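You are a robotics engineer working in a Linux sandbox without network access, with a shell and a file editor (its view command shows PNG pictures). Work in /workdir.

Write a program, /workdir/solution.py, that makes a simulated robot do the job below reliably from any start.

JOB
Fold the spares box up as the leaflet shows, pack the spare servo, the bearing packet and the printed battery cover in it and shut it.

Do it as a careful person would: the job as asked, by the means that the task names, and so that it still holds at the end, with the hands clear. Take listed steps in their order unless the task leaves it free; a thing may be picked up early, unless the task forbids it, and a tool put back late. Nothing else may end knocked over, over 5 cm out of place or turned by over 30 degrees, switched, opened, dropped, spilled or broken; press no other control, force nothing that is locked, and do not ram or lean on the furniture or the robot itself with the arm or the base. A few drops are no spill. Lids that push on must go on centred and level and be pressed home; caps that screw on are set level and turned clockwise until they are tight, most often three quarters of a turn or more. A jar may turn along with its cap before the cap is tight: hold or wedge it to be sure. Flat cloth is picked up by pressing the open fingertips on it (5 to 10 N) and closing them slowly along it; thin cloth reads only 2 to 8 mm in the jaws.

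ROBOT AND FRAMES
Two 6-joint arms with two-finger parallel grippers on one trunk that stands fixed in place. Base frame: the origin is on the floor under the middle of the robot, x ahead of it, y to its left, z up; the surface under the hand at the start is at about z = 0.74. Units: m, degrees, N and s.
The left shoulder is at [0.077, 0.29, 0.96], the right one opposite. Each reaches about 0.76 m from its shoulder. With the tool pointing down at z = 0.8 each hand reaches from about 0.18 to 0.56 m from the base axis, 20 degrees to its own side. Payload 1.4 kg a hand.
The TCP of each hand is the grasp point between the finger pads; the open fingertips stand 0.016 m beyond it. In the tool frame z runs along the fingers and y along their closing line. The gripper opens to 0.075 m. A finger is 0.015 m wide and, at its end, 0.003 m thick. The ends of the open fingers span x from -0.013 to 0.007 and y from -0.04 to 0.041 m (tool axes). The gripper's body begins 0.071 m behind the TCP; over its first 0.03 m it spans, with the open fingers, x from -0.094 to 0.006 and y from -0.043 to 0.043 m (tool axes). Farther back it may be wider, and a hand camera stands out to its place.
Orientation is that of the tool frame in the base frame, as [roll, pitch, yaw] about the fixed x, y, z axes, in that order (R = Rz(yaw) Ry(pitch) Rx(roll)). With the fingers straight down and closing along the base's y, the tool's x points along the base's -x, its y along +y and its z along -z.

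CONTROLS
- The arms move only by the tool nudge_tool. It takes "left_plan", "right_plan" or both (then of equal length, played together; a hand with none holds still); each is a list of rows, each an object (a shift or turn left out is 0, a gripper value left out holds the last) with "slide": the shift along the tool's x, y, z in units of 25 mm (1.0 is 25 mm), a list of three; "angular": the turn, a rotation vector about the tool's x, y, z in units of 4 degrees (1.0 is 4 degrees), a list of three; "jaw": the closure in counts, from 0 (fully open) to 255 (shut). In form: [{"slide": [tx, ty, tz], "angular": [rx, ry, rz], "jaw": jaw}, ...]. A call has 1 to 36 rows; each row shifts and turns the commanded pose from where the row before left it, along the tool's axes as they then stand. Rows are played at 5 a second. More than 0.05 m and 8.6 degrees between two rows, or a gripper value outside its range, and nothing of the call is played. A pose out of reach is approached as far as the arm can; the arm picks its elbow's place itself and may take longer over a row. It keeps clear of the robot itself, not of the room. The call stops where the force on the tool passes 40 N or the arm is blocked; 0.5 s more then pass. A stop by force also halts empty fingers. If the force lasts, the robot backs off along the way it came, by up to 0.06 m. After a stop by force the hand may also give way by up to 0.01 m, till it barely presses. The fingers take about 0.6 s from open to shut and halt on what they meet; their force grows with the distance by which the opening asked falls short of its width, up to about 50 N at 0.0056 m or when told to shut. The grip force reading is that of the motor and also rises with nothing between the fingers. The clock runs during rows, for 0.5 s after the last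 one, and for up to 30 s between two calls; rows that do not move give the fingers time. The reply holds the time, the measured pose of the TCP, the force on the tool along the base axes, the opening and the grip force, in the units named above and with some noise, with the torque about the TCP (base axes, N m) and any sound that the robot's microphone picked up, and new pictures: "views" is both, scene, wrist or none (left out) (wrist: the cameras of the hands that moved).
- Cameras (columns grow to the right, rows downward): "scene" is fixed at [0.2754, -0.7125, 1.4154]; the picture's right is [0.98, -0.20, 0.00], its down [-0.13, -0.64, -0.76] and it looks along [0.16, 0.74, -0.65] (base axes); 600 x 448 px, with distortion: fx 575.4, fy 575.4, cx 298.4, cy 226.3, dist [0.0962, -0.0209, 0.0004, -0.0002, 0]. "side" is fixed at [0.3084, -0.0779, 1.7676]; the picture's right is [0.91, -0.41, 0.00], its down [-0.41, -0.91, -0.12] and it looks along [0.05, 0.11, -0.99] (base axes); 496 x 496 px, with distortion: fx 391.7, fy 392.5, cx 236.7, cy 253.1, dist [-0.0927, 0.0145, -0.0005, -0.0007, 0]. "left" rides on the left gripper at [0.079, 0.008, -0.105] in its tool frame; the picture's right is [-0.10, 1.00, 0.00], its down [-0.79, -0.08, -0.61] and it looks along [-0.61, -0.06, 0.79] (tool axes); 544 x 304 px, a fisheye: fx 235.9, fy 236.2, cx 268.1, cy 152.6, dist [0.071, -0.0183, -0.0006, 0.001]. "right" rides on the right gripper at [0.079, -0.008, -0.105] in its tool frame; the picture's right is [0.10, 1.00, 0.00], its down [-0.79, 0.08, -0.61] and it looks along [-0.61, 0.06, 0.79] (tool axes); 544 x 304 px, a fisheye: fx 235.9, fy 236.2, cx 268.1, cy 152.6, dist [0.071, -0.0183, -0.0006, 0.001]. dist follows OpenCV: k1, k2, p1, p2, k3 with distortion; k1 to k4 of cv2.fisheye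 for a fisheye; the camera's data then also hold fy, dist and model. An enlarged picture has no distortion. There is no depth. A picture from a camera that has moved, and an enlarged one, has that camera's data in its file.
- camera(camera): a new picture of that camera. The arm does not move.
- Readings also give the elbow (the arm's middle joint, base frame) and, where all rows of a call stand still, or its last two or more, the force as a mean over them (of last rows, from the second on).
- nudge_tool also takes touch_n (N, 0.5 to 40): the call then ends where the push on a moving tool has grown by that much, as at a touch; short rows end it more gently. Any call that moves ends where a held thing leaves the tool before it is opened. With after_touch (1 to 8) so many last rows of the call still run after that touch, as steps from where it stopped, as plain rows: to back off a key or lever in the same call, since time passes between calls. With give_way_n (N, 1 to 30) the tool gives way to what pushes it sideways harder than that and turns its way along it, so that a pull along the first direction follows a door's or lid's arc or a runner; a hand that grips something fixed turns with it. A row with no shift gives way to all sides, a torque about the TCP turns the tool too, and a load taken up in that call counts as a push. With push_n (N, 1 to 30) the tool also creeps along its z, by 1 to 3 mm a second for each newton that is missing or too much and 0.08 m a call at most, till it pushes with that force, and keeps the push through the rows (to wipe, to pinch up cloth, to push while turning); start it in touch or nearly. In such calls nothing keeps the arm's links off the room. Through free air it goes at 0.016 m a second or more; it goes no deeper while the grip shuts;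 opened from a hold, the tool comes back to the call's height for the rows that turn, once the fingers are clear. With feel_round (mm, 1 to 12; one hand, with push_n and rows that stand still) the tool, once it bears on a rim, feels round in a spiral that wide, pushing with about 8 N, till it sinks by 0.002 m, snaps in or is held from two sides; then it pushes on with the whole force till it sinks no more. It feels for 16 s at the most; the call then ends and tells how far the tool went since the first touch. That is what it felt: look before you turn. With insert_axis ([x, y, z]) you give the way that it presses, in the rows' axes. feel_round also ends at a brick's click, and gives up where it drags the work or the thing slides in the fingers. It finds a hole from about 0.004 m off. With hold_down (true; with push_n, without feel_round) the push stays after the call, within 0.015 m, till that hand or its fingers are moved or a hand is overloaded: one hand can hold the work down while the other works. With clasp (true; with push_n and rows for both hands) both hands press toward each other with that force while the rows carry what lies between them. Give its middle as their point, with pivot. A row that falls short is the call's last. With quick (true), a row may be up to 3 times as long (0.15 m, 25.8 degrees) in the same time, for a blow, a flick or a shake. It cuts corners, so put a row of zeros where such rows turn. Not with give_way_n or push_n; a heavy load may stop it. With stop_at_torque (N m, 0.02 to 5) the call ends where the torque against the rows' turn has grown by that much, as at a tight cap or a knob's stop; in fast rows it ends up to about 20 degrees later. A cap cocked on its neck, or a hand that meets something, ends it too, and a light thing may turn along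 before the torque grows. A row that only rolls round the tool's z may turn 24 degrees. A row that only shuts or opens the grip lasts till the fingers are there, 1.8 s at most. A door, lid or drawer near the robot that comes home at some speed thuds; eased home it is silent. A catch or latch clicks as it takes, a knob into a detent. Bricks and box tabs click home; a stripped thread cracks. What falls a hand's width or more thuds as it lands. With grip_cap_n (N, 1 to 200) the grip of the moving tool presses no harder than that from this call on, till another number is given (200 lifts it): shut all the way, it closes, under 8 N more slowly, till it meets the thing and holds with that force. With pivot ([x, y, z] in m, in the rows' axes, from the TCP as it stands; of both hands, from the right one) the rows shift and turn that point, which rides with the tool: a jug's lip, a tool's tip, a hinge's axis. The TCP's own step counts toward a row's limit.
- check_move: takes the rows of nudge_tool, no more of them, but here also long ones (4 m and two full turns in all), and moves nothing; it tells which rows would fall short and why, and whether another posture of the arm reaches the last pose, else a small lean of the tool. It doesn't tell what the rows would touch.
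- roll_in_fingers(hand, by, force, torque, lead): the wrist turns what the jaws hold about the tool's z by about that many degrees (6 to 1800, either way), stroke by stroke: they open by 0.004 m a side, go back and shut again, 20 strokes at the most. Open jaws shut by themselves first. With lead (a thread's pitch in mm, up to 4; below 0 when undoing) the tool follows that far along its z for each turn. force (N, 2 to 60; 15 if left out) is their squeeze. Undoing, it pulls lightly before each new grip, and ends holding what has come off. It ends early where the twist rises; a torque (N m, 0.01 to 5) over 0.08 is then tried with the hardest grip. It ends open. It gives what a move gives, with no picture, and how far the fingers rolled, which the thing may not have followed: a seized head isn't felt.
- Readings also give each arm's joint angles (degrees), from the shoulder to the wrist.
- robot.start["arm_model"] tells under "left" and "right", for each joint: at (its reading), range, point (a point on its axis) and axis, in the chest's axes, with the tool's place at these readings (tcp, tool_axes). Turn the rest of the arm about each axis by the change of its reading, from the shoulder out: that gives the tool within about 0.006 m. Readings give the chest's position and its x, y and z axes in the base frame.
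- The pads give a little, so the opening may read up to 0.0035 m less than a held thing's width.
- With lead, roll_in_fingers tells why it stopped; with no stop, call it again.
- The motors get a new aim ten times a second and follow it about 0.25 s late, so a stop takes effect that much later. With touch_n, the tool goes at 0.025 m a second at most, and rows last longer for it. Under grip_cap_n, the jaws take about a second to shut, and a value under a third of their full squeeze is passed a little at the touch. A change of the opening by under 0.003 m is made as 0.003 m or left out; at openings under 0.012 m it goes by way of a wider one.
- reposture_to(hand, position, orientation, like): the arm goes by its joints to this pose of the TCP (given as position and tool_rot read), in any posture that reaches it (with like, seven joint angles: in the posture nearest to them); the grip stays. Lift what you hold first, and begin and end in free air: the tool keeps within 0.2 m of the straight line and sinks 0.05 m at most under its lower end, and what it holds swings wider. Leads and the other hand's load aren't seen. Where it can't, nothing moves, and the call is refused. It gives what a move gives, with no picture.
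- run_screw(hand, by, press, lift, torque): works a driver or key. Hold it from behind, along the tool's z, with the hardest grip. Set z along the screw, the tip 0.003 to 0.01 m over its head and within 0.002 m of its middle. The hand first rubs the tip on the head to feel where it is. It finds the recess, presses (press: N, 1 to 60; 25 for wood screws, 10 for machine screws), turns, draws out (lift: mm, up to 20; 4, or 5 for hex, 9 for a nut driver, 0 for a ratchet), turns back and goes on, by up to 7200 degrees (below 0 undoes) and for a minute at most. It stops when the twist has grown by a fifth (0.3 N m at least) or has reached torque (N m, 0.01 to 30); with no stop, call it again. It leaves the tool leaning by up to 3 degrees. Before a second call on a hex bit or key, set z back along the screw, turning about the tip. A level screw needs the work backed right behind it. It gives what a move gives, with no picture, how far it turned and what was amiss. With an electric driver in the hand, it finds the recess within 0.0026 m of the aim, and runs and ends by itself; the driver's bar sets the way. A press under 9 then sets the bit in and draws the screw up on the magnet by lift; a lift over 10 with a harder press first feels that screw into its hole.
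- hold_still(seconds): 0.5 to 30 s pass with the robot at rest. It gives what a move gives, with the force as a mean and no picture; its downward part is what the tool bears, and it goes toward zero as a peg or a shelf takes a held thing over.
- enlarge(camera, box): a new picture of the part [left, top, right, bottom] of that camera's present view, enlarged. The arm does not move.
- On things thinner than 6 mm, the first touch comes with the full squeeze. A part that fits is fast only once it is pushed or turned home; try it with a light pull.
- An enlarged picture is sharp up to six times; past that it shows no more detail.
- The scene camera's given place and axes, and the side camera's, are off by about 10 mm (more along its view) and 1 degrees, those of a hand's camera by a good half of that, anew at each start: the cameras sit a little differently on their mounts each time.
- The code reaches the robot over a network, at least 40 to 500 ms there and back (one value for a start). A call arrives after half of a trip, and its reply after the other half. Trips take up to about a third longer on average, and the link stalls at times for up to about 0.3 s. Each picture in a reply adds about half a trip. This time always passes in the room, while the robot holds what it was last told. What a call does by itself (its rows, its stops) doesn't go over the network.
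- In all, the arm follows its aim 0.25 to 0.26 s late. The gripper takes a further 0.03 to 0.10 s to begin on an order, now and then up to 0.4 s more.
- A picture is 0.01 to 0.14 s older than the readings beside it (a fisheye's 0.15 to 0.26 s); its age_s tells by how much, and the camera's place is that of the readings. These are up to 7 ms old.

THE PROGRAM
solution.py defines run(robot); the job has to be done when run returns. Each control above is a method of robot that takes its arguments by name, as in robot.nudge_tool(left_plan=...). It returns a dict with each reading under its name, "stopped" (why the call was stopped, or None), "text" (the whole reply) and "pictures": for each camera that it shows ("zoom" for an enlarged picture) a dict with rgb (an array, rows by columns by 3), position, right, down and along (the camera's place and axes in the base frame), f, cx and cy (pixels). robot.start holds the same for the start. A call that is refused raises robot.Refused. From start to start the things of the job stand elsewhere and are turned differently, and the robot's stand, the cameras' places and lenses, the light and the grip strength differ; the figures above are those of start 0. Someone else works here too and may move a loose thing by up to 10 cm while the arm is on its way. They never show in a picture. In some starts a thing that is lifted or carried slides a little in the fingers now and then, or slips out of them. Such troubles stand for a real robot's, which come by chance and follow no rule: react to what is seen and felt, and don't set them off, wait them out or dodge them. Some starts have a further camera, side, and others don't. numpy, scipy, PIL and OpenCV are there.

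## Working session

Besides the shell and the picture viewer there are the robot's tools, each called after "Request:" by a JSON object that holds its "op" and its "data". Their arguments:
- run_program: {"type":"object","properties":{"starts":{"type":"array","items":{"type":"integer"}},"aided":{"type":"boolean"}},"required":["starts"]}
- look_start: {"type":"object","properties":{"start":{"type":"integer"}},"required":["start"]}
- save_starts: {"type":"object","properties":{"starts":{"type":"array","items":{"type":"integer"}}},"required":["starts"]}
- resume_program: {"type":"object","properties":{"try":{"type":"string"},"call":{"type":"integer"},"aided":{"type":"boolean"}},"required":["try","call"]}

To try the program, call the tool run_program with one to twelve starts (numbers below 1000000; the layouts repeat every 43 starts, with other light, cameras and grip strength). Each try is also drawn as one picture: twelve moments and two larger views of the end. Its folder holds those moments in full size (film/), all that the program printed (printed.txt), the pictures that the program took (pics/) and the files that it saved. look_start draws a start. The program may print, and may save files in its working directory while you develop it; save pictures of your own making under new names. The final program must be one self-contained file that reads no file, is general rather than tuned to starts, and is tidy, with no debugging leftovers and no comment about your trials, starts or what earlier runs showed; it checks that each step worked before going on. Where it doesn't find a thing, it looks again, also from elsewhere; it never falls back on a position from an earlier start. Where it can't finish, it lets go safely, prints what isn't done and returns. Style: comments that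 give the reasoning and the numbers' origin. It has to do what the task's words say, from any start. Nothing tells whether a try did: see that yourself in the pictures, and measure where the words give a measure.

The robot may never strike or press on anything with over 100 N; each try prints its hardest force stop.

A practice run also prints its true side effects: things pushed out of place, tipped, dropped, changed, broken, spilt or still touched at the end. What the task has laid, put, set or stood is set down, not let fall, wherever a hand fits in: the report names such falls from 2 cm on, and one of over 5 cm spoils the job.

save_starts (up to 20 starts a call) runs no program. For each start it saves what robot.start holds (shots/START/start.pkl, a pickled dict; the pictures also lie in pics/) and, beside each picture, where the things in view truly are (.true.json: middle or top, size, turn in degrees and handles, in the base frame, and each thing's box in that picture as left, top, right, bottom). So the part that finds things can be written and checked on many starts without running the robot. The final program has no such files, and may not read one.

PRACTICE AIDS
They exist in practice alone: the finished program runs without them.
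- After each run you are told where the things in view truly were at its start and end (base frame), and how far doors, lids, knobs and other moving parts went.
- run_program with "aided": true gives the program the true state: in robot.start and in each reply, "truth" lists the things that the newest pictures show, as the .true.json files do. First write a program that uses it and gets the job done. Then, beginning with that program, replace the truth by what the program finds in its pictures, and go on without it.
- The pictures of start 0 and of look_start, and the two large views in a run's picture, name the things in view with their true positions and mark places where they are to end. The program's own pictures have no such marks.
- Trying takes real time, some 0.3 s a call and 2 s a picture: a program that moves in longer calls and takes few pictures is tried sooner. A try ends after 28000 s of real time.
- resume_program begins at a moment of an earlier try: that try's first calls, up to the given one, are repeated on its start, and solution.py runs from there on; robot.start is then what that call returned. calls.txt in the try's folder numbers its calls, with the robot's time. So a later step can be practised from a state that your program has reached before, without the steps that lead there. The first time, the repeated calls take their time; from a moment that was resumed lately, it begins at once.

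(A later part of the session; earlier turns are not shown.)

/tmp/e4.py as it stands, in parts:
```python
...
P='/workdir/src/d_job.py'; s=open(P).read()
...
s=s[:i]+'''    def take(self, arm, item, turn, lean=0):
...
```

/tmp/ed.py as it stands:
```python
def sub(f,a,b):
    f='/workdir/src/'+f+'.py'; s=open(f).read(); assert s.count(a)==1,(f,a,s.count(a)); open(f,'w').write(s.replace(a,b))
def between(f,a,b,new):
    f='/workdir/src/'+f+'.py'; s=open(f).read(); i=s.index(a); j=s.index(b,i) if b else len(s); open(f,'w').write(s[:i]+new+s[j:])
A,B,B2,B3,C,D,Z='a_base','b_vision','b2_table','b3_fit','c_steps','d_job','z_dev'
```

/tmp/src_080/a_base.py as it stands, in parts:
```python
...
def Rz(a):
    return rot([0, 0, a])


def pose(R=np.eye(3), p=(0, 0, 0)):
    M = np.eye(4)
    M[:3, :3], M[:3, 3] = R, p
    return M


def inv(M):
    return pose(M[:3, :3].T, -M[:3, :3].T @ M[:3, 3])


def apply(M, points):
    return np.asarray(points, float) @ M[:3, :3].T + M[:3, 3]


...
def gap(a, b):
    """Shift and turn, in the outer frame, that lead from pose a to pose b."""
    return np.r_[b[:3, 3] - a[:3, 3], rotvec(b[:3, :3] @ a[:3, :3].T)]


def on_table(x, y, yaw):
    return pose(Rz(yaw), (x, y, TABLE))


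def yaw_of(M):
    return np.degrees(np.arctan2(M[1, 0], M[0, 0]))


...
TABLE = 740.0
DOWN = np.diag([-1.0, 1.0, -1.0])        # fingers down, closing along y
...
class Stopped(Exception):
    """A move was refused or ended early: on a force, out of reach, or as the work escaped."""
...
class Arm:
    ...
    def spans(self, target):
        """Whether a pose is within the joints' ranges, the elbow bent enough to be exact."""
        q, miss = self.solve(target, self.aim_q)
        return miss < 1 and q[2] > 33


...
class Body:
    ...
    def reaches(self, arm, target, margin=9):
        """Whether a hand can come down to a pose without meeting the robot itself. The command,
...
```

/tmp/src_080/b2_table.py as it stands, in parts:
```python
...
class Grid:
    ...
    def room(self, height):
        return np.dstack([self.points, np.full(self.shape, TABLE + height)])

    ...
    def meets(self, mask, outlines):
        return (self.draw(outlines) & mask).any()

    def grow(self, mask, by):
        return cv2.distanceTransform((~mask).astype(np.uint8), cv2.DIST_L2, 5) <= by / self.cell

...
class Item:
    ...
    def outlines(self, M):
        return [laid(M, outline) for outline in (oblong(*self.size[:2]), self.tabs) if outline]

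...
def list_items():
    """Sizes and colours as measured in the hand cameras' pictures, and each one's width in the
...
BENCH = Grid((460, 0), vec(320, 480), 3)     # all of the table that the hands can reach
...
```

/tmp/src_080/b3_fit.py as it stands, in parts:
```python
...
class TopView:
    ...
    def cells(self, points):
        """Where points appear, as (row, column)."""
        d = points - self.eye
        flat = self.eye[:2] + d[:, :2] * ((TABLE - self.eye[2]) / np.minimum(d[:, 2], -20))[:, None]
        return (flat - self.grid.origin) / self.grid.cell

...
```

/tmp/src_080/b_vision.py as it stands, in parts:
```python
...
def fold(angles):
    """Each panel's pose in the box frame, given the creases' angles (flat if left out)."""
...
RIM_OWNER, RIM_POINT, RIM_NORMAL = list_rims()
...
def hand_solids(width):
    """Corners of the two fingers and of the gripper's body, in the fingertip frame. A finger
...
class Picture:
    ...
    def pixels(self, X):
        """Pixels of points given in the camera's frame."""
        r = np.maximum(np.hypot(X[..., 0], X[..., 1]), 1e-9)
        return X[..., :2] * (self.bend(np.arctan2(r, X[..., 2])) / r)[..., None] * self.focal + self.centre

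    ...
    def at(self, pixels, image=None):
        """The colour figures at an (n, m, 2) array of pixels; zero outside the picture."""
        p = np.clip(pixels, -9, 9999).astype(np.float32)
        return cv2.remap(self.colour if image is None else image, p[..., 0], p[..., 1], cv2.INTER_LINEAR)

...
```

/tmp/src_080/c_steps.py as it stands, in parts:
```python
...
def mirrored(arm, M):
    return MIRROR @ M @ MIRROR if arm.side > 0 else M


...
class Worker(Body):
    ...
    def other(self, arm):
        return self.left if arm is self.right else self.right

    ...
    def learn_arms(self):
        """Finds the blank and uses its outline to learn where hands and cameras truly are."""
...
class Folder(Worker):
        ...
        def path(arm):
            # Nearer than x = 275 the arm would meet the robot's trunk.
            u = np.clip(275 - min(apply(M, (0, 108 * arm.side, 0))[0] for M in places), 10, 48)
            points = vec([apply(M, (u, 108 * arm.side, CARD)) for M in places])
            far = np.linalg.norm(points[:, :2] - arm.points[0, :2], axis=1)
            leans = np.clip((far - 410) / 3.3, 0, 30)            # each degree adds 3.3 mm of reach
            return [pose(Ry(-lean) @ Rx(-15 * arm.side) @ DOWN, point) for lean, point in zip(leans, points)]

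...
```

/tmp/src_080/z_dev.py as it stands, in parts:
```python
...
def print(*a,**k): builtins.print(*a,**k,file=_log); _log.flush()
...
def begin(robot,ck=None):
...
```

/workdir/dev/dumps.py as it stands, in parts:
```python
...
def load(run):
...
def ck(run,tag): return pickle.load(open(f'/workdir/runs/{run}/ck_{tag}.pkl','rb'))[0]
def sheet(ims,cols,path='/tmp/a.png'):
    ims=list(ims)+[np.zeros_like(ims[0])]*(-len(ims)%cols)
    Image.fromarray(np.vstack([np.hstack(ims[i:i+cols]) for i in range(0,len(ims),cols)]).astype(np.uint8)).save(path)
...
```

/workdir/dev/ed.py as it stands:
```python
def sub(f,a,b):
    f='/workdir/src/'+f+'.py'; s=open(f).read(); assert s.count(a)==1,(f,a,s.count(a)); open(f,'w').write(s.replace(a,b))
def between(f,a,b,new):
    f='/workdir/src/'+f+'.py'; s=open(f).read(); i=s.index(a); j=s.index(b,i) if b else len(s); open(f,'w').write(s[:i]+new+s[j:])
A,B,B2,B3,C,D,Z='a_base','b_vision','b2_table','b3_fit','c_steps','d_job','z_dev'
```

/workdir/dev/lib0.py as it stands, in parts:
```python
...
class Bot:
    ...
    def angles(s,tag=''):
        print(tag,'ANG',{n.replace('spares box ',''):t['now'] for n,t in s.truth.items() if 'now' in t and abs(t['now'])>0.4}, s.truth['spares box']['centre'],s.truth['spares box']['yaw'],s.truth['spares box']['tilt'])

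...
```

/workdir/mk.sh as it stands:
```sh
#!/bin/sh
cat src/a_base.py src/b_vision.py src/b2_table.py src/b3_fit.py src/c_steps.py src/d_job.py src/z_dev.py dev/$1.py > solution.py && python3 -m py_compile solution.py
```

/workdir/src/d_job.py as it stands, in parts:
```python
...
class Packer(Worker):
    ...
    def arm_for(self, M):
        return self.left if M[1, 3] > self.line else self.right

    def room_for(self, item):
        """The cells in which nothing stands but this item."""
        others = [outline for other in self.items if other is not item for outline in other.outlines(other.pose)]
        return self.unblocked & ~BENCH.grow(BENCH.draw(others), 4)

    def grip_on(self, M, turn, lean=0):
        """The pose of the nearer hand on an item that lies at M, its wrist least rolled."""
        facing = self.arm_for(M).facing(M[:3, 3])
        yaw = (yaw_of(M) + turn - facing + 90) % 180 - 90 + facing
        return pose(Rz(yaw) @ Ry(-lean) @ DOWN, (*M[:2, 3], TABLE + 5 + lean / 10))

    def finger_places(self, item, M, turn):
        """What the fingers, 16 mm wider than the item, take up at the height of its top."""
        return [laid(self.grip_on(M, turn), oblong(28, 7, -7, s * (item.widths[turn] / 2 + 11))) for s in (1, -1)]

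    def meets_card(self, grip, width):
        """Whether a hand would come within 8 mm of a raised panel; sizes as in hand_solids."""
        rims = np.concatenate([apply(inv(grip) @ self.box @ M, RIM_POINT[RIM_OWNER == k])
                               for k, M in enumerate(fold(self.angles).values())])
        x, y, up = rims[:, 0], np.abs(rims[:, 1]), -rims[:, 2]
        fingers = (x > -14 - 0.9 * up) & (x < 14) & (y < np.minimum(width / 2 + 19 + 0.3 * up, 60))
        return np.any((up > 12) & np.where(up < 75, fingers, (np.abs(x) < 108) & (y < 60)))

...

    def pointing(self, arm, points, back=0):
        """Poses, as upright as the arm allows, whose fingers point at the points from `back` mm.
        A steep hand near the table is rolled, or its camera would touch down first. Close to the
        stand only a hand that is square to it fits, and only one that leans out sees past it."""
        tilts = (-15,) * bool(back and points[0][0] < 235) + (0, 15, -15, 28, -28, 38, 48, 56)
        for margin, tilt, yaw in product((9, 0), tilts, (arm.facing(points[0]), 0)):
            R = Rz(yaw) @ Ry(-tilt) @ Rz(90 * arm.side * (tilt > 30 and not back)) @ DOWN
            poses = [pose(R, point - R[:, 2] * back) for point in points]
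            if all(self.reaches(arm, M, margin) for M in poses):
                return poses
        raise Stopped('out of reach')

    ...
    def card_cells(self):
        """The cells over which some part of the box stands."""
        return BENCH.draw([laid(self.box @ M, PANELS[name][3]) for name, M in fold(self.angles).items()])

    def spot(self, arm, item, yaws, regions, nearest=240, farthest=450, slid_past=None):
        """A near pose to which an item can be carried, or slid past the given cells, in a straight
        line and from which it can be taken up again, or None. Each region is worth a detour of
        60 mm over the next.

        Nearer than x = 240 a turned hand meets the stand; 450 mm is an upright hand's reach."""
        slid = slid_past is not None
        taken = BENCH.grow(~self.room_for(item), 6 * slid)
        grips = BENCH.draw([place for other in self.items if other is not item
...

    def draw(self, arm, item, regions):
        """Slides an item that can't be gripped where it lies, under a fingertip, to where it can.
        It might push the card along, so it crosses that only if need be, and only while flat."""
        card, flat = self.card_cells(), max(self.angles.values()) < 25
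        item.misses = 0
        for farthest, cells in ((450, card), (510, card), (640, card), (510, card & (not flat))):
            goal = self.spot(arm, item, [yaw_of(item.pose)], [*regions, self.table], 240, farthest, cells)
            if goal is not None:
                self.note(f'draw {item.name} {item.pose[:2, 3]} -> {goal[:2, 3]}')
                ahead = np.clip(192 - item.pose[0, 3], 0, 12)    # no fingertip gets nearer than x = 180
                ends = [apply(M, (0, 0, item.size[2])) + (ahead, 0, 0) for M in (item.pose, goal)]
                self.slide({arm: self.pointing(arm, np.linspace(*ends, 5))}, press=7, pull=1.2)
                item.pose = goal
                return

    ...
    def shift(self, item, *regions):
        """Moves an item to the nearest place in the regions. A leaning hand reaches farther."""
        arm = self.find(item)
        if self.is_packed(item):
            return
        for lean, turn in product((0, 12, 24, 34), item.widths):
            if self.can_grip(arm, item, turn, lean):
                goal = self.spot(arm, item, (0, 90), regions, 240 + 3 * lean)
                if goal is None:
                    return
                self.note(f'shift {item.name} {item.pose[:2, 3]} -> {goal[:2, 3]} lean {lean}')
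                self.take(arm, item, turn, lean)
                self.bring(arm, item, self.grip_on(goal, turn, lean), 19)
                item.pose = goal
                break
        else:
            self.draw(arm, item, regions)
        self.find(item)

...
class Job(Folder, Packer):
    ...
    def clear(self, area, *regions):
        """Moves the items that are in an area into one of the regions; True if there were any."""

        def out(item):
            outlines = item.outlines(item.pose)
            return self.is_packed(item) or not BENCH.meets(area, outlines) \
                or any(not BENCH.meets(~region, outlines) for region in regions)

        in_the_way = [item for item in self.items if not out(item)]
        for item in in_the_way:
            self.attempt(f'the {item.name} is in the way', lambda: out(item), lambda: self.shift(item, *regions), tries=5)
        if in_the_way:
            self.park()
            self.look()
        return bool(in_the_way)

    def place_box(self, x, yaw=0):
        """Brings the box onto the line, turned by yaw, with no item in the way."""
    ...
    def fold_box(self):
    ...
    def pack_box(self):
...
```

```bash
cd /workdir && sed -n '/== cal/,/== placed/p;/== open/,$p' runs/084_start1076/log.txt | ./sq | cut -c1-130 | head -30; grep -E "^(line|[0-9]+ (cover|servo|packet|shift|draw))" runs/084_start1009/log.txt | ./sq | head -40; ls runs/084_start1076/pics | grep png | sed -n '95,125p' | tr '\n' ' '
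```

```text
== cal 22 t=77.1 [0 0 -1] [1 -1 0]
25 cover [283 -108] 32 e[0 0]-1
26 shift battery cover [282.5 -107.9] -> [248 -156] lean 0
29 grip |R[-100 -206 2] w44 F[0 0 1]
33 set down |R[-136 -253 2] w44 F[-1 1 1]
38 cover [247 -158] 3 e[-1 0]2
40 LOOK m0.02 ;
43 pressed |L[10 110 -1] w0 F[0 1 12] |R[8 -109 0] w0 F[0 -1 11]
44 slid db[-45 -81 0] |L[8 104 1] lag[10 5 0] w0 F[2 3 7] |R[5 -120 0] lag[7 13 2] w0 F[3 3 8]
46 LOOK m0.04 ;
== placed 47 t=137.6 [0 0 -1] [-1 2 1]
== open 291 t=833.9 [3 -1 3] [0 2 0]
294 cover [247 -160] 0 e[-2 -2]-1
297 cover [248 -158] 3 e[-1 0]2
297 draw battery cover [248.1 -158.2] -> [248 -132]
304 pressed |R[-133 -153 16] lag[4 2 2] w0 F[1 2 10]
305 slid |R[-133 -135 17] lag[4 10 1] w0 F[-1 -2 8]
309 cover [247 -140] 3 e[-2 2]2
311 LOOK m0.04 bk=31 ;
315 cover [249 -142] 3 e[-1 0]2
319 cover [249 -142] 3 e[-1 1]2
323 draw battery cover [248.8 -141.7] -> [248 -114]
330 pressed |R[-131 -139 16] lag[2 4 2] w0 F[0 1 10]
331 slid |R[-133 -117 17] lag[3 10 1] w0 F[0 -3 6]
335 cover [246 -121] 3 e[-2 1]2
337 LOOK m0.04 bk=31 ;
341 cover [247 -121] 3 e[-1 1]2
345 cover [248 -122] 3 e[1 0]2
349 draw battery cover [248.4 -122.3] -> [242 -150]
356 pressed |R[-130 -120 16] lag[2 4 2] w0 F[0 0 10]
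line -80
22 cover [269 -316] 46 e[-1 -1]-2
22 servo [267 99] -115 e[-3 3]2
22 packet [425 86] 174 e[0 1]0
31 servo [267 99] -120 e[-2 0]2
31 draw servo [267.1 99.2] -> [284 78]
43 servo [279 86] -123 e[-1 0]-1
46 servo [281 88] -120 e[1 1]2
47 shift servo [280.8 87.8] -> [278 96] lean 0 db[1 -7 2]
63 servo [277 84] -115 e[-2 0]1
64 shift servo [276.9 84.2] -> [278 96] lean 0 db[1 -7 2]
77 servo [278 97] -4 e[0 -5]1
80 packet [427 85] -4 e[2 0]1
81 shift bearing packet [426.8 84.9] -> [428 102] lean 0 db[1 -7 2]
106 packet [426 88] 174 e[1 -1]0
107 shift bearing packet [425.6 88.4] -> [428 102] lean 0
119 packet [429 102] 2 e[2 -2]2
291 packet [428 102] 2 e[1 -2]2
292 shift bearing packet [427.9 102.2] -> [344 90] lean 0
304 packet [344 94] 88 e[2 0]-1
379 packet [343 92] 90 e[1 -2]1
380 shift bearing packet [343.1 92.2] -> [356 108] lean 12
392 packet [354 111] 0 e[1 0]1
407 cover [265 -317] 47 e[-5 -2]-0
410 cover [266 -318] 46 e[-4 -3]-2
410 draw battery cover [265.8 -318 ] -> [284 -336]
422 cover [275 -331] 46 e[-5 -3]-1
428 cover [276 -330] 48 e[-4 -2]2
441 cover [388 -90] 2 e[3 -1]0
447 servo [279 98] -6 e[1 -5]-1
450 servo [279 98] -4 e[1 -4]1
451 shift servo [278.9 98.3] -> [278 108] lean 0
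470 servo [293 89] 4 e[0 -5]-0
473 servo [294 90] 6 e[1 -4]1
475 draw servo [294.2 89.6] -> [248 72]
487 servo [253 73] 6 e[0 -4]1
493 servo [253 73] 6 e[0 -4]1
496 servo [254 73] 6 e[1 -4]1
499 draw servo [253.7 72.8] -> [248 48]
511 servo [250 53] 6 e[1 -6]1
494_left.png 494_right.png 498_right.png 502_right.png 518_right.png 521_left.png 521_right.png 525_right.png 529_right.png 545_right.png 547_left.png 547_right.png 
```

```bash
cd /workdir && cat /tmp/t7.py; for s in 1017 1051 1092 1138 1148 136 1084; do echo "# $s"; grep -E "^(line|[0-9]+ (shift|draw|grip)|   BACK|== (placed|open))" runs/084_start$s/log.txt | ./sq | sed -E 's/ db\[[^]]*\]//; s/ F\[.*//; s/battery |bearing //' | cut -c1-70 | tr '\n' ';'; echo; done
```

```text
import sys; sys.path.insert(0,'/workdir/dev')
from dry import *
import pickle
d,l,r=pickle.load(open('/workdir/runs/074_start7/ck_cal.pkl','rb'))
j=Dry(); its=list_items(); [i.__dict__.update(e) for i,e in zip(its,d['items'])]
for k in ('box','angles','table','unblocked','needed','line'): setattr(j,k,d[k])
j.items=its; j.reaches=lambda arm,M,m=9: arm.spans(M); j.note=lambda *a,**k: print(a[0]); j.park()
goal=on_table(335,j.line,0)
path = BENCH.grow(BENCH.draw([outline for M in route(j.box, goal) for outline in blank_outlines(M)]), 5)
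deck = BENCH.draw([laid(j.box, oblong(250, 170, 105))])
j.draw(j.left,its[1],(~path & ~j.needed, ~path, deck)); print(its[1].pose[:2,3])
# 1017
line 20;26 shift cover [450.6 -135.6] -> [446 -156] lean 0;29 grip |R[-72 -237 2] w44;52 shift cover [443.2 -158.2] -> [434 -156] lean 0;55 grip |R[109 -187 2] w44;== placed 67 t=182.0 [1 1 0] [1 2 0];268 shift cover [432.6 -159.7] -> [362 -144] lean 0 fl51;271 grip |R[139 -175 1] lag[5 2 4] w44;317 shift cover [356.8 -140.2] -> [356 -144] lean 0;320 grip |R[63 -158 3] w44;== open 349 t=962.8 [4 3 3] [3 0 -2];356 shift cover [355.3 -147.6] -> [356 -150] lean 0 bk31;359 grip |R[-25 -146 1] lag[4 1 4] w44; BACK OFF ['bring', 'move'] stopped in row 4 (right hand):;379 draw cover [358 -157] -> [404 -150];401 grip |R[21 -149 2] w44;420 grip |L[62 293 2] w40;439 grip |L[161 310 1] w56; BACK OFF ['bring', 'move'] stopped in row 8 (left hand): ;459 draw packet [540.7 318.8] -> [506 294];483 grip |L[136 300 1] lag[2 0 4] w56;
# 1051
line -35;26 shift cover [396.8 -266.6] -> [398 -294] lean 0;29 grip |R[-93 -158 1] w44;42 shift servo [243.9 117.8] -> [266 144] lean 0;45 grip |L[-68 258 2] w40;58 shift packet [510.6 137.7] -> [482 150] lean 0;61 grip |L[182 161 5] w38;== placed 81 t=173.9 [1 -1 0] [-1 -3 1];287 shift packet [480.5 148.4] -> [482 162] lean 0;290 grip |L[102 178 0] lag[3 1 5] w38;== open 380 t=902.6 [0 1 -1] [-6 -1 -2];387 grip |R[9 -292 3] w44; BACK OFF ['bring', 'move'] stopped in row 7 (right hand):;406 draw cover [399.9 -306.2] -> [392 -282];428 grip |R[3 -278 0] lag[5 1 5] w44;447 grip |L[-115 153 2] w40;467 shift packet [483.5 162.5] -> [440 162] lean 24;470 grip |L[102 168 4] w56;489 grip |L[53 166 3] w56;
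# 1092
line 0;32 shift packet [459.7 183.6] -> [458 186] lean 0;35 grip |L[111 190 2] w38;== placed 47 t=125.9 [-1 -1 -3] [1 -1 -2];== open 291 t=759.5 [-3 3 -1] [0 0 0];298 grip |R[-1 -229 2] w0; BACK OFF ['<lambda>', 'pack'] the grip has missed;317 grip bk30 |R[87 -232 -1] lag[1 3 6] w44;336 shift servo [542.6 183.3] -> [386 186] lean 12;339 grip |L[160 180 3] w40;358 grip |L[0 185 3] w41;377 shift packet [454.2 188.6] -> [452 192] lean 0;380 grip |L[71 188 2] w38;399 grip |L[69 191 3] w55;
# 1138
line -80;26 shift packet [425.5 82.9] -> [428 102] lean 0;29 grip |L[-64 194 4] w38;53 shift servo [266.7 100.4] -> [320 96] lean 24;56 grip |L[-96 169 3] lag[5 -3 4] w36; BACK OFF ['bring', 'move'] out of reach;76 shift servo [267.5 102.1] -> [278 108] lean 12;79 grip |L[-93 171 2] w36;== placed 97 t=236.3 [-1 1 0] [0 1 0];259 shift packet [427.3 102.9] -> [344 90] lean 0;262 grip |L[48 179 3] lag[5 0 2] w38;339 shift packet [338.6 84.9] -> [344 102] lean 0;342 grip |L[65 159 1] lag[3 -1 4] w0; BACK OFF ['<lambda>', 'shift'] the grip has missed;355 shift packet [399.4 78.5] -> [398 102] lean 0;358 grip |L[127 144 1] lag[1 -2 4] w38;== open 387 t=1002.8 [1 0 0] [-1 0 -1];394 grip |R[-122 -274 2] w44;413 grip |L[-107 158 3] w40;432 grip |L[13 149 2] w56;
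# 1148
line -50;26 shift servo [221.7 112.6] -> [266 132] lean 0;29 grip |L[-147 203 2] w0; BACK OFF ['<lambda>', 'shift'] the grip has missed;42 shift servo [174 33] -> [266 132] lean 0;45 grip |L[-188 119 2] w41;67 shift packet [372.5 136.7] -> [374 144] lean 0;70 grip |L[35 187 2] w38;== placed 83 t=213.9 [-3 0 0] [-1 -1 -1];== open 327 t=919.2 [1 3 3] [-1 0 0];337 draw cover [226.8 -279.5] -> [266 -282];359 grip |R[-126 -266 0] lag[2 2 5] w44;378 grip |L[-109 156 -1] lag[2 0 6] w41;397 grip |L[-3 161 0] lag[1 2 5] w56;
# 136
line 0;25 draw servo [203.3 131.5] -> [266 132];42 shift servo [253.9 129.2] -> [398 120] lean 0;45 grip |L[-140 62 2] w40;58 shift packet [340.8 206.4] -> [458 120] lean 0;61 grip |L[-51 135 2] w56;83 shift servo [335.4 44.3] -> [278 180] lean 0;86 grip |L[3 45 2] w40;99 shift packet [396.2 46.2] -> [422 180] lean 0;102 grip |L[66 46 1] w38;== placed 114 t=229.8 [2 0 0] [1 0 1];== open 361 t=857.4 [0 1 1] [0 1 -1];368 grip |R[-121 -231 2] lag[5 2 3] w44;387 grip |L[-105 191 1] w41; BACK OFF ['bring', 'move'] stopped in row 6 (left hand): ;407 draw servo [274.8 197.5] -> [266 174];429 grip |L[-113 188 1] w41;448 grip |L[40 187 1] w56;
# 1084
line 0;26 shift servo [408.6 223.5] -> [410 240] lean 0;29 grip |L[-134 144 1] w41;57 shift cover [487.5 -183.3] -> [440 -204] lean 0;60 grip |R[156 -181 0] lag[2 1 5] w44;== placed 73 t=171.6 [1 2 1] [-1 1 2];295 draw packet [699.1 114.6] -> [488 162];== open 329 t=816.9 [-1 3 2] [0 -2 -2];336 grip bk30 |R[58 -210 3] w44;356 grip |L[31 227 0] lag[2 2 5] w41;379 shift packet [489.9 163.7] -> [488 198] lean 0;382 grip |L[112 153 0] lag[1 2 5] w38;401 shift packet [488.7 194.7] -> [488 198] lean 0;404 grip |L[111 185 0] lag[1 1 5] w38;423 shift packet [483.9 195.8] -> [482 198] lean 0;426 grip |L[107 186 0] lag[0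 1 5] w38;445 grip |L[104 186 1] lag[0 2 4] w56;
```

```bash
cd /workdir && cat > dev/x30.py <<'EOF'
def experiment(robot):
    j=begin(robot); j.learn_arms()
    for arm in j.arms:
        print(arm.name,arm.offset)
        for y in (250,200,150,100,50,0):
            out=f'y{y}:'
            for yaw in (-30,0,30,60,90,120):
                lo,hi=150,400
                while hi-lo>6:
                    x=(lo+hi)/2
                    if j.reaches(arm,mirrored(arm,pose(Rz(yaw)@DOWN,(x,-y,745)))): hi=x
                    else: lo=x; why=j.reply['text']
                out+=f' {hi:.0f}'
            print(out)
        j.reaches(arm,mirrored(arm,pose(DOWN,(249,-142,745)))); print(j.reply['text'][:400])
EOF
./mk.sh x30
```

```text
(no output)
```

Request:
{"op": "run_program", "data": {"starts": [1076,1009], "aided": true}}

```text
start 1076: the program ran to its end; ended at 205 s after 453 calls; force stops 0; side effects: none; picture: runs/085_start1076/film.png
truly, at the start (base frame, m): spares box middle [0.391, 0.093, 0.741], turned -90.0 degrees; spare servo middle [0.327, 0.283, 0.75], turned -10.0 degrees; spares box inside top [0.392, 0.093, 0.742], turned -90.0 degrees; bearing packet middle [0.438, 0.278, 0.749], turned 166.0 degrees; printed battery cover middle [0.293, -0.112, 0.749], turned -59.0 degrees; spares box left front ear middle [0.301, 0.205, 0.741], turned to -0.0 degrees (shut 90.0, open 0.0); spares box left side middle [0.39, 0.206, 0.741], turned to -0.0 degrees (shut 90.0, open 0.0); spares box right front ear middle [0.303, -0.02, 0.741], turned to -0.0 degrees (shut 90.0, open 0.0); spares box right side middle [0.392, -0.02, 0.741], turned to -0.0 degrees (shut 90.0, open 0.0); spares box left back ear middle [0.479,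 0.207, 0.741], turned to 0.0 degrees (shut 90.0, open 0.0); white tray middle [0.415, 0.455, 0.758], turned -90.0 degrees; spares box wall top middle [0.273, 0.092, 0.741], turned to -0.0 degrees (shut 90.0, open 0.0); spares box inner wall middle [0.244, 0.092, 0.741], turned to -0.0 degrees (shut 90.0, open 0.0); spares box front wall middle [0.302, 0.092, 0.741], turned to -0.0 degrees (shut 90.0, open 0.0); orange plug middle [0.295, -0.212, 0.746], turned -90.0 degrees; red plug middle [0.385, -0.212, 0.746], turned -90.0 degrees
truly, at the end (base frame, m): spares box middle [0.391, 0.093, 0.741], turned -90.0 degrees; spare servo middle [0.327, 0.283, 0.75], turned -10.0 degrees; spares box inside top [0.392, 0.093, 0.742], turned -90.0 degrees; bearing packet middle [0.438, 0.278, 0.749], turned 166.0 degrees; printed battery cover middle [0.293, -0.112, 0.749], turned -59.0 degrees; orange plug middle [0.295, -0.212, 0.746], turned -90.0 degrees; yellow plug middle [0.25, -0.332, 0.746], turned -90.0 degrees; blue plug middle [0.34, -0.332, 0.746], turned -90.0 degrees; spares box left front ear middle [0.301, 0.205, 0.741], turned to -0.0 degrees (shut 90.0, open 0.0); red plug middle [0.385, -0.212, 0.746], turned -90.0 degrees; spares box left side middle [0.39, 0.206, 0.741], turned to -0.0 degrees (shut 90.0, open 0.0); spares box front wall middle [0.302, 0.092, 0.741], turned to -0.0 degrees (shut 90.0, open 0.0); spares box wall top middle [0.273, 0.092, 0.741], turned to -0.0 degrees (shut 90.0, open 0.0); spares box inner wall middle [0.244, 0.092, 0.741], turned to -0.0 degrees (shut 90.0, open 0.0); spares box left back ear middle [0.479, 0.207, 0.741], turned to 0.0 degrees (shut 90.0, open 0.0); white tray middle [0.415, 0.455, 0.758], turned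 -90.0 degrees
truly, parts that move: spares box left front ear turns from 90 (shut) to 0 (open) degrees: -0 at the start, -0 to -0 on the way, -0 at the end; spares box left side turns from 90 (shut) to 0 (open) degrees: -0 at the start, -0 to -0 on the way, -0 at the end; spares box right front ear turns from 90 (shut) to 0 (open) degrees: -0 at the start, -0 to -0 on the way, -0 at the end; spares box right side turns from 90 (shut) to 0 (open) degrees: -0 at the start, -0 to -0 on the way, -0 at the end; spares box left back ear turns from 90 (shut) to 0 (open) degrees: 0 at the start, 0 to 0 on the way, 0 at the end; spares box wall top turns from 90 (shut) to 0 (open) degrees: -0 at the start, -0 to -0 on the way, -0 at the end; spares box inner wall turns from 90 (shut) to 0 (open) degrees: -0 at the start, -0 to -0 on the way, -0 at the end; spares box front wall turns from 90 (shut) to 0 (open) degrees: -0 at the start, -0 to -0 on the way, -0 at the end

start 1009: the program ran to its end; ended at 224 s after 453 calls; force stops 0; side effects: none; picture: runs/085_start1009/film.png
truly, at the start (base frame, m): spares box middle [0.391, -0.121, 0.741], turned -118.0 degrees; spare servo middle [0.272, 0.094, 0.75], turned -117.0 degrees; spares box inside top [0.392, -0.121, 0.742], turned -118.0 degrees; bearing packet middle [0.427, 0.081, 0.749], turned 174.0 degrees; printed battery cover middle [0.269, -0.317, 0.749], turned -43.0 degrees; red strap reel middle [0.42, 0.44, 0.755], turned -90.0 degrees; black strap reel middle [0.3, 0.45, 0.755], turned -90.0 degrees; spares box right side middle [0.337, -0.22, 0.741], turned to -0.0 degrees (shut 90.0, open 0.0); spares box right front ear middle [0.259, -0.177, 0.741], turned to -0.0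 degrees (shut 90.0, open 0.0); spares box right back ear middle [0.415, -0.262, 0.741], turned to 0.0 degrees (shut 90.0, open 0.0); spares box front wall middle [0.312, -0.078, 0.741], turned to -0.0 degrees (shut 90.0, open 0.0); spares box back wall middle [0.469, -0.163, 0.741], turned to -0.0 degrees (shut 90.0, open 0.0); spares box wall top middle [0.287, -0.064, 0.741], turned to -0.0 degrees (shut 90.0, open 0.0); spares box inner wall middle [0.261, -0.05, 0.741], turned to -0.0 degrees (shut 90.0, open 0.0); spares box right lid wing middle [0.499, -0.296, 0.741], turned to 0.0 degrees (shut 90.0, open 0.0); red plug middle [0.335, -0.412, 0.746], turned -90.0 degrees
truly, at the end (base frame, m): spares box middle [0.391, -0.121, 0.741], turned -118.0 degrees; spare servo middle [0.272, 0.094, 0.75], turned -117.0 degrees; spares box inside top [0.392, -0.121, 0.742], turned -118.0 degrees; bearing packet middle [0.427, 0.081, 0.749], turned 174.0 degrees; printed battery cover middle [0.269, -0.317, 0.749], turned -43.0 degrees; white tray middle [0.365, 0.255, 0.758], turned -90.0 degrees; spares box right side middle [0.337, -0.22, 0.741], turned to -0.0 degrees (shut 90.0, open 0.0); spares box right front ear middle [0.259, -0.177, 0.741], turned to -0.0 degrees (shut 90.0, open 0.0); spares box right back ear middle [0.415, -0.262, 0.741], turned to 0.0 degrees (shut 90.0, open 0.0); red plug middle [0.335, -0.412, 0.746], turned -90.0 degrees; orange plug middle [0.245, -0.412, 0.746], turned -90.0 degrees; black strap reel middle [0.3, 0.45, 0.755], turned -90.0 degrees; spares box front wall middle [0.312, -0.078, 0.741], turned to -0.0 degrees (shut 90.0, open 0.0); red strap reel middle [0.42, 0.44, 0.755], turned -90.0 degrees; spares box wall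 top middle [0.287, -0.064, 0.741], turned to -0.0 degrees (shut 90.0, open 0.0); spares box back wall middle [0.469, -0.163, 0.741], turned to -0.0 degrees (shut 90.0, open 0.0)
truly, parts that move: spares box right side turns from 90 (shut) to 0 (open) degrees: -0 at the start, -0 to -0 on the way, -0 at the end; spares box right front ear turns from 90 (shut) to 0 (open) degrees: -0 at the start, -0 to -0 on the way, -0 at the end; spares box right back ear turns from 90 (shut) to 0 (open) degrees: 0 at the start, 0 to 0 on the way, 0 at the end; spares box front wall turns from 90 (shut) to 0 (open) degrees: -0 at the start, -0 to -0 on the way, -0 at the end; spares box back wall turns from 90 (shut) to 0 (open) degrees: -0 at the start, -0 to -0 on the way, -0 at the end; spares box wall top turns from 90 (shut) to 0 (open) degrees: -0 at the start, -0 to -0 on the way, -0 at the end; spares box inner wall turns from 90 (shut) to 0 (open) degrees: -0 at the start, -0 to -0 on the way, -0 at the end; spares box right lid wing turns from 90 (shut) to 0 (open) degrees: 0 at the start, 0 to 0 on the way, 0 at the end
```

```bash
cd /workdir && for d in $(ls -d runs/* | tail -2); do sed -n '/^left/,$p' $d/log.txt; done
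```

```text
left [-0.8 -0.1  0.3  0.5 -0.6  1.6]
y250: 255 259 248 228 240 275
y200: 255 263 248 232 240 275
y150: 255 263 248 232 240 275
y100: 259 263 252 232 240 275
y50: 255 263 252 232 240 279
y0: 259 267 252 236 244 279
left hand would fall short: row 2 (row 2: the arm would meet the robot's body; short by 0.005 m and 0.0 degrees; no clear posture reaches the last pose from here; it does with the tool turned by [-10.0, 11.0, 0.0] degrees about the base axes)
right [-0.2  0.1  0.1 -0.2 -1.   1. ]
y250: 252 224 216 232 240 275
y200: 252 240 212 232 240 275
y150: 255 259 212 232 240 275
y100: 255 263 212 232 240 275
y50: 255 263 212 232 240 275
y0: 255 263 212 232 240 275
right hand would fall short: row 2 (row 2: the arm would meet the robot's body; short by 0.004 m and 0.0 degrees; no clear posture reaches the last pose from here; it does with the tool turned by [-11.0, 10.0, 0.0] degrees about the base axes)
real 274
left [-0.9  0.   0.8  3.8  0.6 -0.9]
y250: 248 255 244 220 224 263
y200: 248 255 248 220 228 267
y150: 248 259 248 224 232 267
y100: 201 259 252 228 232 271
y50: 205 259 252 228 236 271
y0: 209 259 252 232 236 275
left hand would fall short: row 2 (row 2: the arm would meet the robot's body; short by 0.009 m and 0.0 degrees; no clear posture reaches the last pose from here; it does with the tool turned by [-11.0, 11.0, -1.0] degrees about the base axes)
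right [ 1.4 -0.1  0.6  0.6  0.5  1.2]
y250: 244 255 244 224 232 267
y200: 205 255 244 224 232 267
y150: 205 255 244 224 232 267
y100: 205 173 244 224 228 267
y50: 201 173 240 224 228 267
y0: 201 173 236 220 228 267
right hand would fall short: row 2 (row 2: the arm would meet the robot's body; short by 0.004 m and 0.0 degrees; no clear posture reaches the last pose from here; it does with the tool turned by [-11.0, 11.0, 0.0] degrees about the base axes)
real 257
```

```bash
cd /tmp && cat > e83.py <<'EOF'
from ed import *
sub(D,"TABLE + 5 + lean / 10))","TABLE + 5 + abs(lean) / 10))")
between(D,"    def meets_card(self, grip, width):","    def pointing(",'''    def has_room(self, item, M, turn, lean=0, spare=0):
        """Whether a hand fits on an item that lies at M, give or take `spare` mm. It keeps 8 mm
        from any raised panel; its sizes are those of hand_solids."""
        if BENCH.meets(BENCH.grow(~self.room_for(item), spare), self.finger_places(item, M, turn)):
            return False
        view = inv(self.grip_on(M, turn, lean)) @ self.box
        rims = np.concatenate([apply(view @ panel, RIM_POINT[RIM_OWNER == k])
                               for k, panel in enumerate(fold(self.angles).values())])
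        x, y, up = rims[:, 0], np.abs(rims[:, 1]) - spare, -rims[:, 2]
        fingers = (x > -14 - 0.9 * up - spare) & (x < 14 + spare) & (y < np.minimum(item.widths[turn] / 2 + 19 + 0.3 * up, 60))
        return not np.any((up > 12) & np.where(up < 75, fingers, (np.abs(x) < 108) & (y < 60)))

    def can_grip(self, arm, item, turn, lean=0):
        return item.misses < 2 and self.has_room(item, item.pose, turn, lean) \\
            and self.reaches(arm, self.grip_on(item.pose, turn, lean))

''')
between(D,"    def spot(self, arm, item, yaws","    def draw(self, arm, item, regions):",'''    def spot(self, arm, item, regions, held=None, farthest=450, slid_past=None):
        """A near pose from which an item can be packed, or None. It gets there in a straight
        line, either held with a (turn, lean) or slid past the given cells. Each region is worth
        a detour of 60 mm over the next.

        Nearer than x = 250 an upright hand meets the stand, and it reaches 450 mm far."""
        holds, yaws = ({(item.turn, 0), held}, (0, 90)) if held else ({(item.turn, 0)}, [yaw_of(item.pose)])
        taken = ~self.room_for(item)
        grips = BENCH.draw([place for other in self.items if other is not item
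                            for place in self.finger_places(other, other.pose, other.turn)])
        here = item.outlines(item.pose)[0]
        blocked = ~BENCH.grow(self.unblocked | BENCH.draw([here]), 12)
        handy = np.linalg.norm(BENCH.points - arm.points[0, :2], axis=2) < farthest
        if not held:
            blocked |= BENCH.grow(slid_past | taken, 4) & ~BENCH.grow(BENCH.draw([here]), 8)
            handy &= np.linalg.norm(BENCH.points - item.pose[:2, 3], axis=2) > 25
        choices = []
        # An item lands up to 10 mm off its goal, so each mm to spare is worth a detour of 8 mm.
        for (rank, region), spare in product(enumerate(regions), (10, 5, 0)):
            barred = BENCH.grow(taken | grips | ~self.table, 4) | BENCH.grow(~region, 4 + spare)
            free = handy & (BENCH.points[..., 0] > 250 + spare) & ~BENCH.grow(barred, 15)
            for place in BENCH.points[::2, ::2][free[::2, ::2]]:
                choices.append((np.linalg.norm(place - item.pose[:2, 3]) + 60 * rank - 8 * spare, place, barred, spare))
        for (_, place, barred, spare), yaw in product(sorted(choices, key=lambda choice: choice[0]), yaws):
            M = on_table(*place, yaw)
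            if self.arm_for(M) is not arm or BENCH.meets(barred, item.outlines(M)) \\
                    or BENCH.meets(blocked, [np.r_[here, item.outlines(M)[0]]]) \\
                    or not all(self.has_room(item, M, *hold, spare) for hold in holds):
                continue
            stage = np.linalg.norm(place - arm.points[0, :2]) > 450      # to be moved on from there
            if stage or all(self.reaches(arm, pose(p=(-spare, 0, 0)) @ self.grip_on(M, *hold)) for hold in holds):
                return M
        return None

''')
sub(D,"goal = self.spot(arm, item, [yaw_of(item.pose)], [*regions, self.table], 240, farthest, cells)","goal = self.spot(arm, item, [*regions, self.table], None, farthest, cells)")
sub(D,'''        """Moves an item to the nearest place in the regions. A leaning hand reaches farther."""''','''        """Moves an item to the nearest place in the regions. A hand that leans out clears the
        robot's stand, and one that leans back reaches farther."""''')
sub(D,"product((0, 12, 24, 34), item.widths)","product((0, -12, 12, 24, 34), item.widths)")
sub(D,"""                goal = self.spot(arm, item, (0, 90), regions, 240 + 3 * lean)
                if goal is None:
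                    return
""","""                goal = self.spot(arm, item, regions, (turn, lean))
                if goal is None:
                    continue
""")
EOF
python3 e83.py; sed -n '/    def shift/,/    def pack/p' /workdir/src/d_job.py; ls /workdir/runs/*/ck_cal.pkl | wc -l
```

```text
    def shift(self, item, *regions):
        """Moves an item to the nearest place in the regions. A hand that leans out clears the
        robot's stand, and one that leans back reaches farther."""
        arm = self.find(item)
        if self.is_packed(item):
            return
        for lean, turn in product((0, -12, 12, 24, 34), item.widths):
            if self.can_grip(arm, item, turn, lean):
                goal = self.spot(arm, item, regions, (turn, lean))
                if goal is None:
                    continue
                self.note(f'shift {item.name} {item.pose[:2, 3]} -> {goal[:2, 3]} lean {lean}')
                self.take(arm, item, turn, lean)
                self.bring(arm, item, self.grip_on(goal, turn, lean), 19)
                item.pose = goal
                break
        else:
            self.draw(arm, item, regions)
        self.find(item)

    def pack(self, item):
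113
```

```bash
cd /tmp && cat > e84.py <<'EOF'
from ed import *
sub(D,"""            self.attempt(f'the {item.name} is in the way', lambda: out(item), lambda: self.shift(item, *regions), tries=5)
""","""            with suppress(Failed):       # the area has a margin, so the next step may still work
                self.attempt(f'the {item.name} is in the way', lambda: out(item), lambda: self.shift(item, *regions), tries=5)
""")
EOF
python3 e84.py; cat > /tmp/t8.py <<'EOF'
import sys,glob,time; sys.path.insert(0,'/workdir/dev')
from dry import *
rng=np.random.default_rng(int(sys.argv[1])); SHOVE=float(sys.argv[2])
class Sim(Dry):
    def reaches(s,arm,M,margin=9):
        s.checks+=1
        if not arm.spans(M): return False
        yaw=abs(yaw_of(M@pose(DOWN))); lean=np.degrees(np.arcsin(M[0,2])); z=M[2,3]-TABLE
        if z>50: return True
        lim=(256 if yaw<45 else 236 if yaw<100 else 265)+(3*lean if lean>0 else 5*lean)
        return M[0,3]>lim-9+margin or (175<M[0,3]<200 and yaw<8 and abs(lean)<2)
    def find(s,it):
        if s.pending: 
            it.pose=pose(p=(*s.pending.pop(),0))@it.pose
        return s.arm_for(it.pose)
    def park(s,*a): pass
    def look(s,*a,**k): pass
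    def back_off(s): s.out.append('BACK')
    def take(s,arm,it,turn,lean=0):
        s.out.append(f'{it.name[:2]}{turn//90}' +(f'L{lean}' if lean else ''))
        if rng.random()<SHOVE:
            it.misses+=1
            for _ in range(200):
                M=pose(p=(*rng.uniform(-75,75,2),0))@it.pose@pose(Rz(rng.uniform(-20,20)))
                if not BENCH.meets(~s.room_for(it)|~s.table|BENCH.grow(s.card_cells(),3),it.outlines(M)): it.pose=M; break
            s.out.append(f'shoved{it.pose[:2,3].round()}'); raise Stopped('x')
    def bring(s,arm,it,goal,h): s.pending.append(rng.normal(0,2.5,2)); it.misses=0; s.out.append('>box' if h>30 else f'>{goal[0,3]:.0f},{goal[1,3]:.0f}')
    def slide(s,paths,press,pull):
        p=list(paths.values())[0]; d=gap(p[0],p[-1])[:2]; s.pending.append(rng.normal(0,2,2)-6*d/np.linalg.norm(d)); s.out.append(f'DRAW{p[0][0,3]:.0f},{p[0][1,3]:.0f}>{p[-1][0,3]:.0f},{p[-1][1,3]:.0f}')
    def drag(s,places): s.box=pose(p=(*rng.normal(0,4,2),0))@places[-1]
    def carry(s,goal): s.box=pose(p=(*rng.normal(0,3,2),0))@goal
    def note(s,*a,**k): pass
    def save(s,t): pass
    def told(s,*a): pass
    def seat_tabs(s,a): pass
    def attempt(s,what,*a,**k):
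        try: Job.attempt(s,what,*a,**k)
        except Failed as e: s.out.append('!!'+str(e)); raise
    def crease(s,x,action,least,expected,u=0,yaw=0): s.place_box(x,yaw); s.angles.update(expected)
seen={}
for f in sorted(glob.glob('/workdir/runs/0[78]*/ck_cal.pkl')): seen[int(f.split('start')[1].split('/')[0])%43]=f
tot=0
for lay,f in sorted(seen.items()):
    d,l,r=pickle.load(open(f,'rb')); j=Sim(); j.pending=[]; j.checks=0; j.clicks=2
    for i,e in zip(j.items,d['items']): i.pose=e['pose']
    for k in ('box','angles','table','unblocked','needed','line'): setattr(j,k,d[k])
    Job.park(j); t=time.time()
    try: j.place_box(335); j.out.append('|'); j.fold_box(); j.out.append('|'); j.pack_box()
    except Failed as e: j.out.append('FAILED')
    n=sum(o[0] in '>D' for o in j.out); tot+=n
    if n>int(sys.argv[3]) or any(o[0] in '!F' for o in j.out): print(lay,n,f'{time.time()-t:.0f}s c{j.checks}',' '.join(j.out)[:420],flush=True)
print(len(seen),'moves',tot)
EOF
python3 /tmp/t8.py 0 0 7
```

```text
1 49 10s c474 ba0 >308,-156 DRAW309,-153>338,-144 DRAW331,-145>302,-144 DRAW310,-144>338,-144 DRAW331,-146>302,-144 DRAW307,-144>332,-150 !!the battery cover is in the way | DRAW324,-149>296,-144 DRAW302,-144>332,-144 DRAW326,-143>296,-144 DRAW301,-144>326,-144 DRAW322,-141>296,-144 !!the battery cover is in the way DRAW299,-140>326,-138 DRAW323,-137>296,-138 DRAW303,-138>332,-138 DRAW329,-134>302,-138 DRAW312,-135>338,-138 !!the 
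7 8 2s c23 DRAW203,130>266,132 se0 >398,120 be0 >464,120 se0 >344,192 be0 >422,180 | | ba0 >box se0 >box be1 >box
9 8 0s c38 se0 >404,240 ba0 >440,-204 | DRAW695,120>488,162 | ba0 >box se0 >box be0 >488,192 be0 >488,192 be1 >box
11 8 0s c24 ba0 >428,-186 be0L12 >488,174 be1 >494,186 | | ba0 >box DRAW308,238>332,228 se0 >box be0 >494,198 be1 >box
13 8 0s c24 be1 >476,144 | be0 >470,150 | ba0 >box DRAW272,145>302,144 DRAW294,148>272,132 se0 >box be1L24 >428,156 be1 >box
23 8 2s c37 DRAW192,110>272,36 be0 >422,126 | be0 >356,120 be0 >362,126 | ba0 >box se0 >box be1L12 >362,144 be1 >box
24 8 1s c20 se0 >368,108 | be0 >296,78 be0 >290,96 | ba0 >box DRAW371,109>398,102 se0 >box be0 >356,108 be1 >box
26 8 1s c21 be0 >464,150 be0 >464,150 | | ba0 >box DRAW310,151>284,138 se0 >box be0 >434,150 be0 >434,150 be1 >box
30 8 0s c25 se0L-12 >266,138 be0 >422,132 | be0 >356,126 | ba0L-12 >266,-276 ba0 >box se0 >box be0L12 >356,144 be1 >box
31 moves 225
```

```bash
cd /tmp && cat > /tmp/t9.py <<'EOF'
import sys,glob; sys.path.insert(0,'/workdir/dev')
from dumps import *
ims=[]
for run in sys.argv[1:]:
    d=ck(run,'cal'); P,arms=load(run); its=list_items(); [i.__dict__.update(e) for i,e in zip(its,d['items'])]
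    top=np.zeros((*BENCH.shape,3)); w=np.zeros(BENCH.shape)
    for p in P[18:24]:
        pix=p.pixels(apply(inv(p.pose),BENCH.room(0))); k=(p.at(pix,1-p.hand)>.99)*(np.linalg.norm(BENCH.room(0)-p.pose[:3,3],axis=2)/300)**-8; top+=p.at(pix,p.rgb)*k[...,None]; w+=k
    im=cv2.resize((top/(w[...,None]+1e-9)).astype(np.uint8),None,fx=3,fy=3)
    for m,c in ((d['table'],(0,255,0)),(d['needed'],(255,0,255))):
        cs,_=cv2.findContours(cv2.resize(m.astype(np.uint8),None,fx=3,fy=3,interpolation=0),cv2.RETR_LIST,cv2.CHAIN_APPROX_NONE); cv2.drawContours(im,cs,-1,c,1)
    ims.append(im[::-1,::-1][100:,80:-80]); print(run,d['line'])
sheet(ims,2)
EOF
python3 /tmp/t9.py 084_start1076 078_start44
```

```text
084_start1076 20
078_start44 20
```

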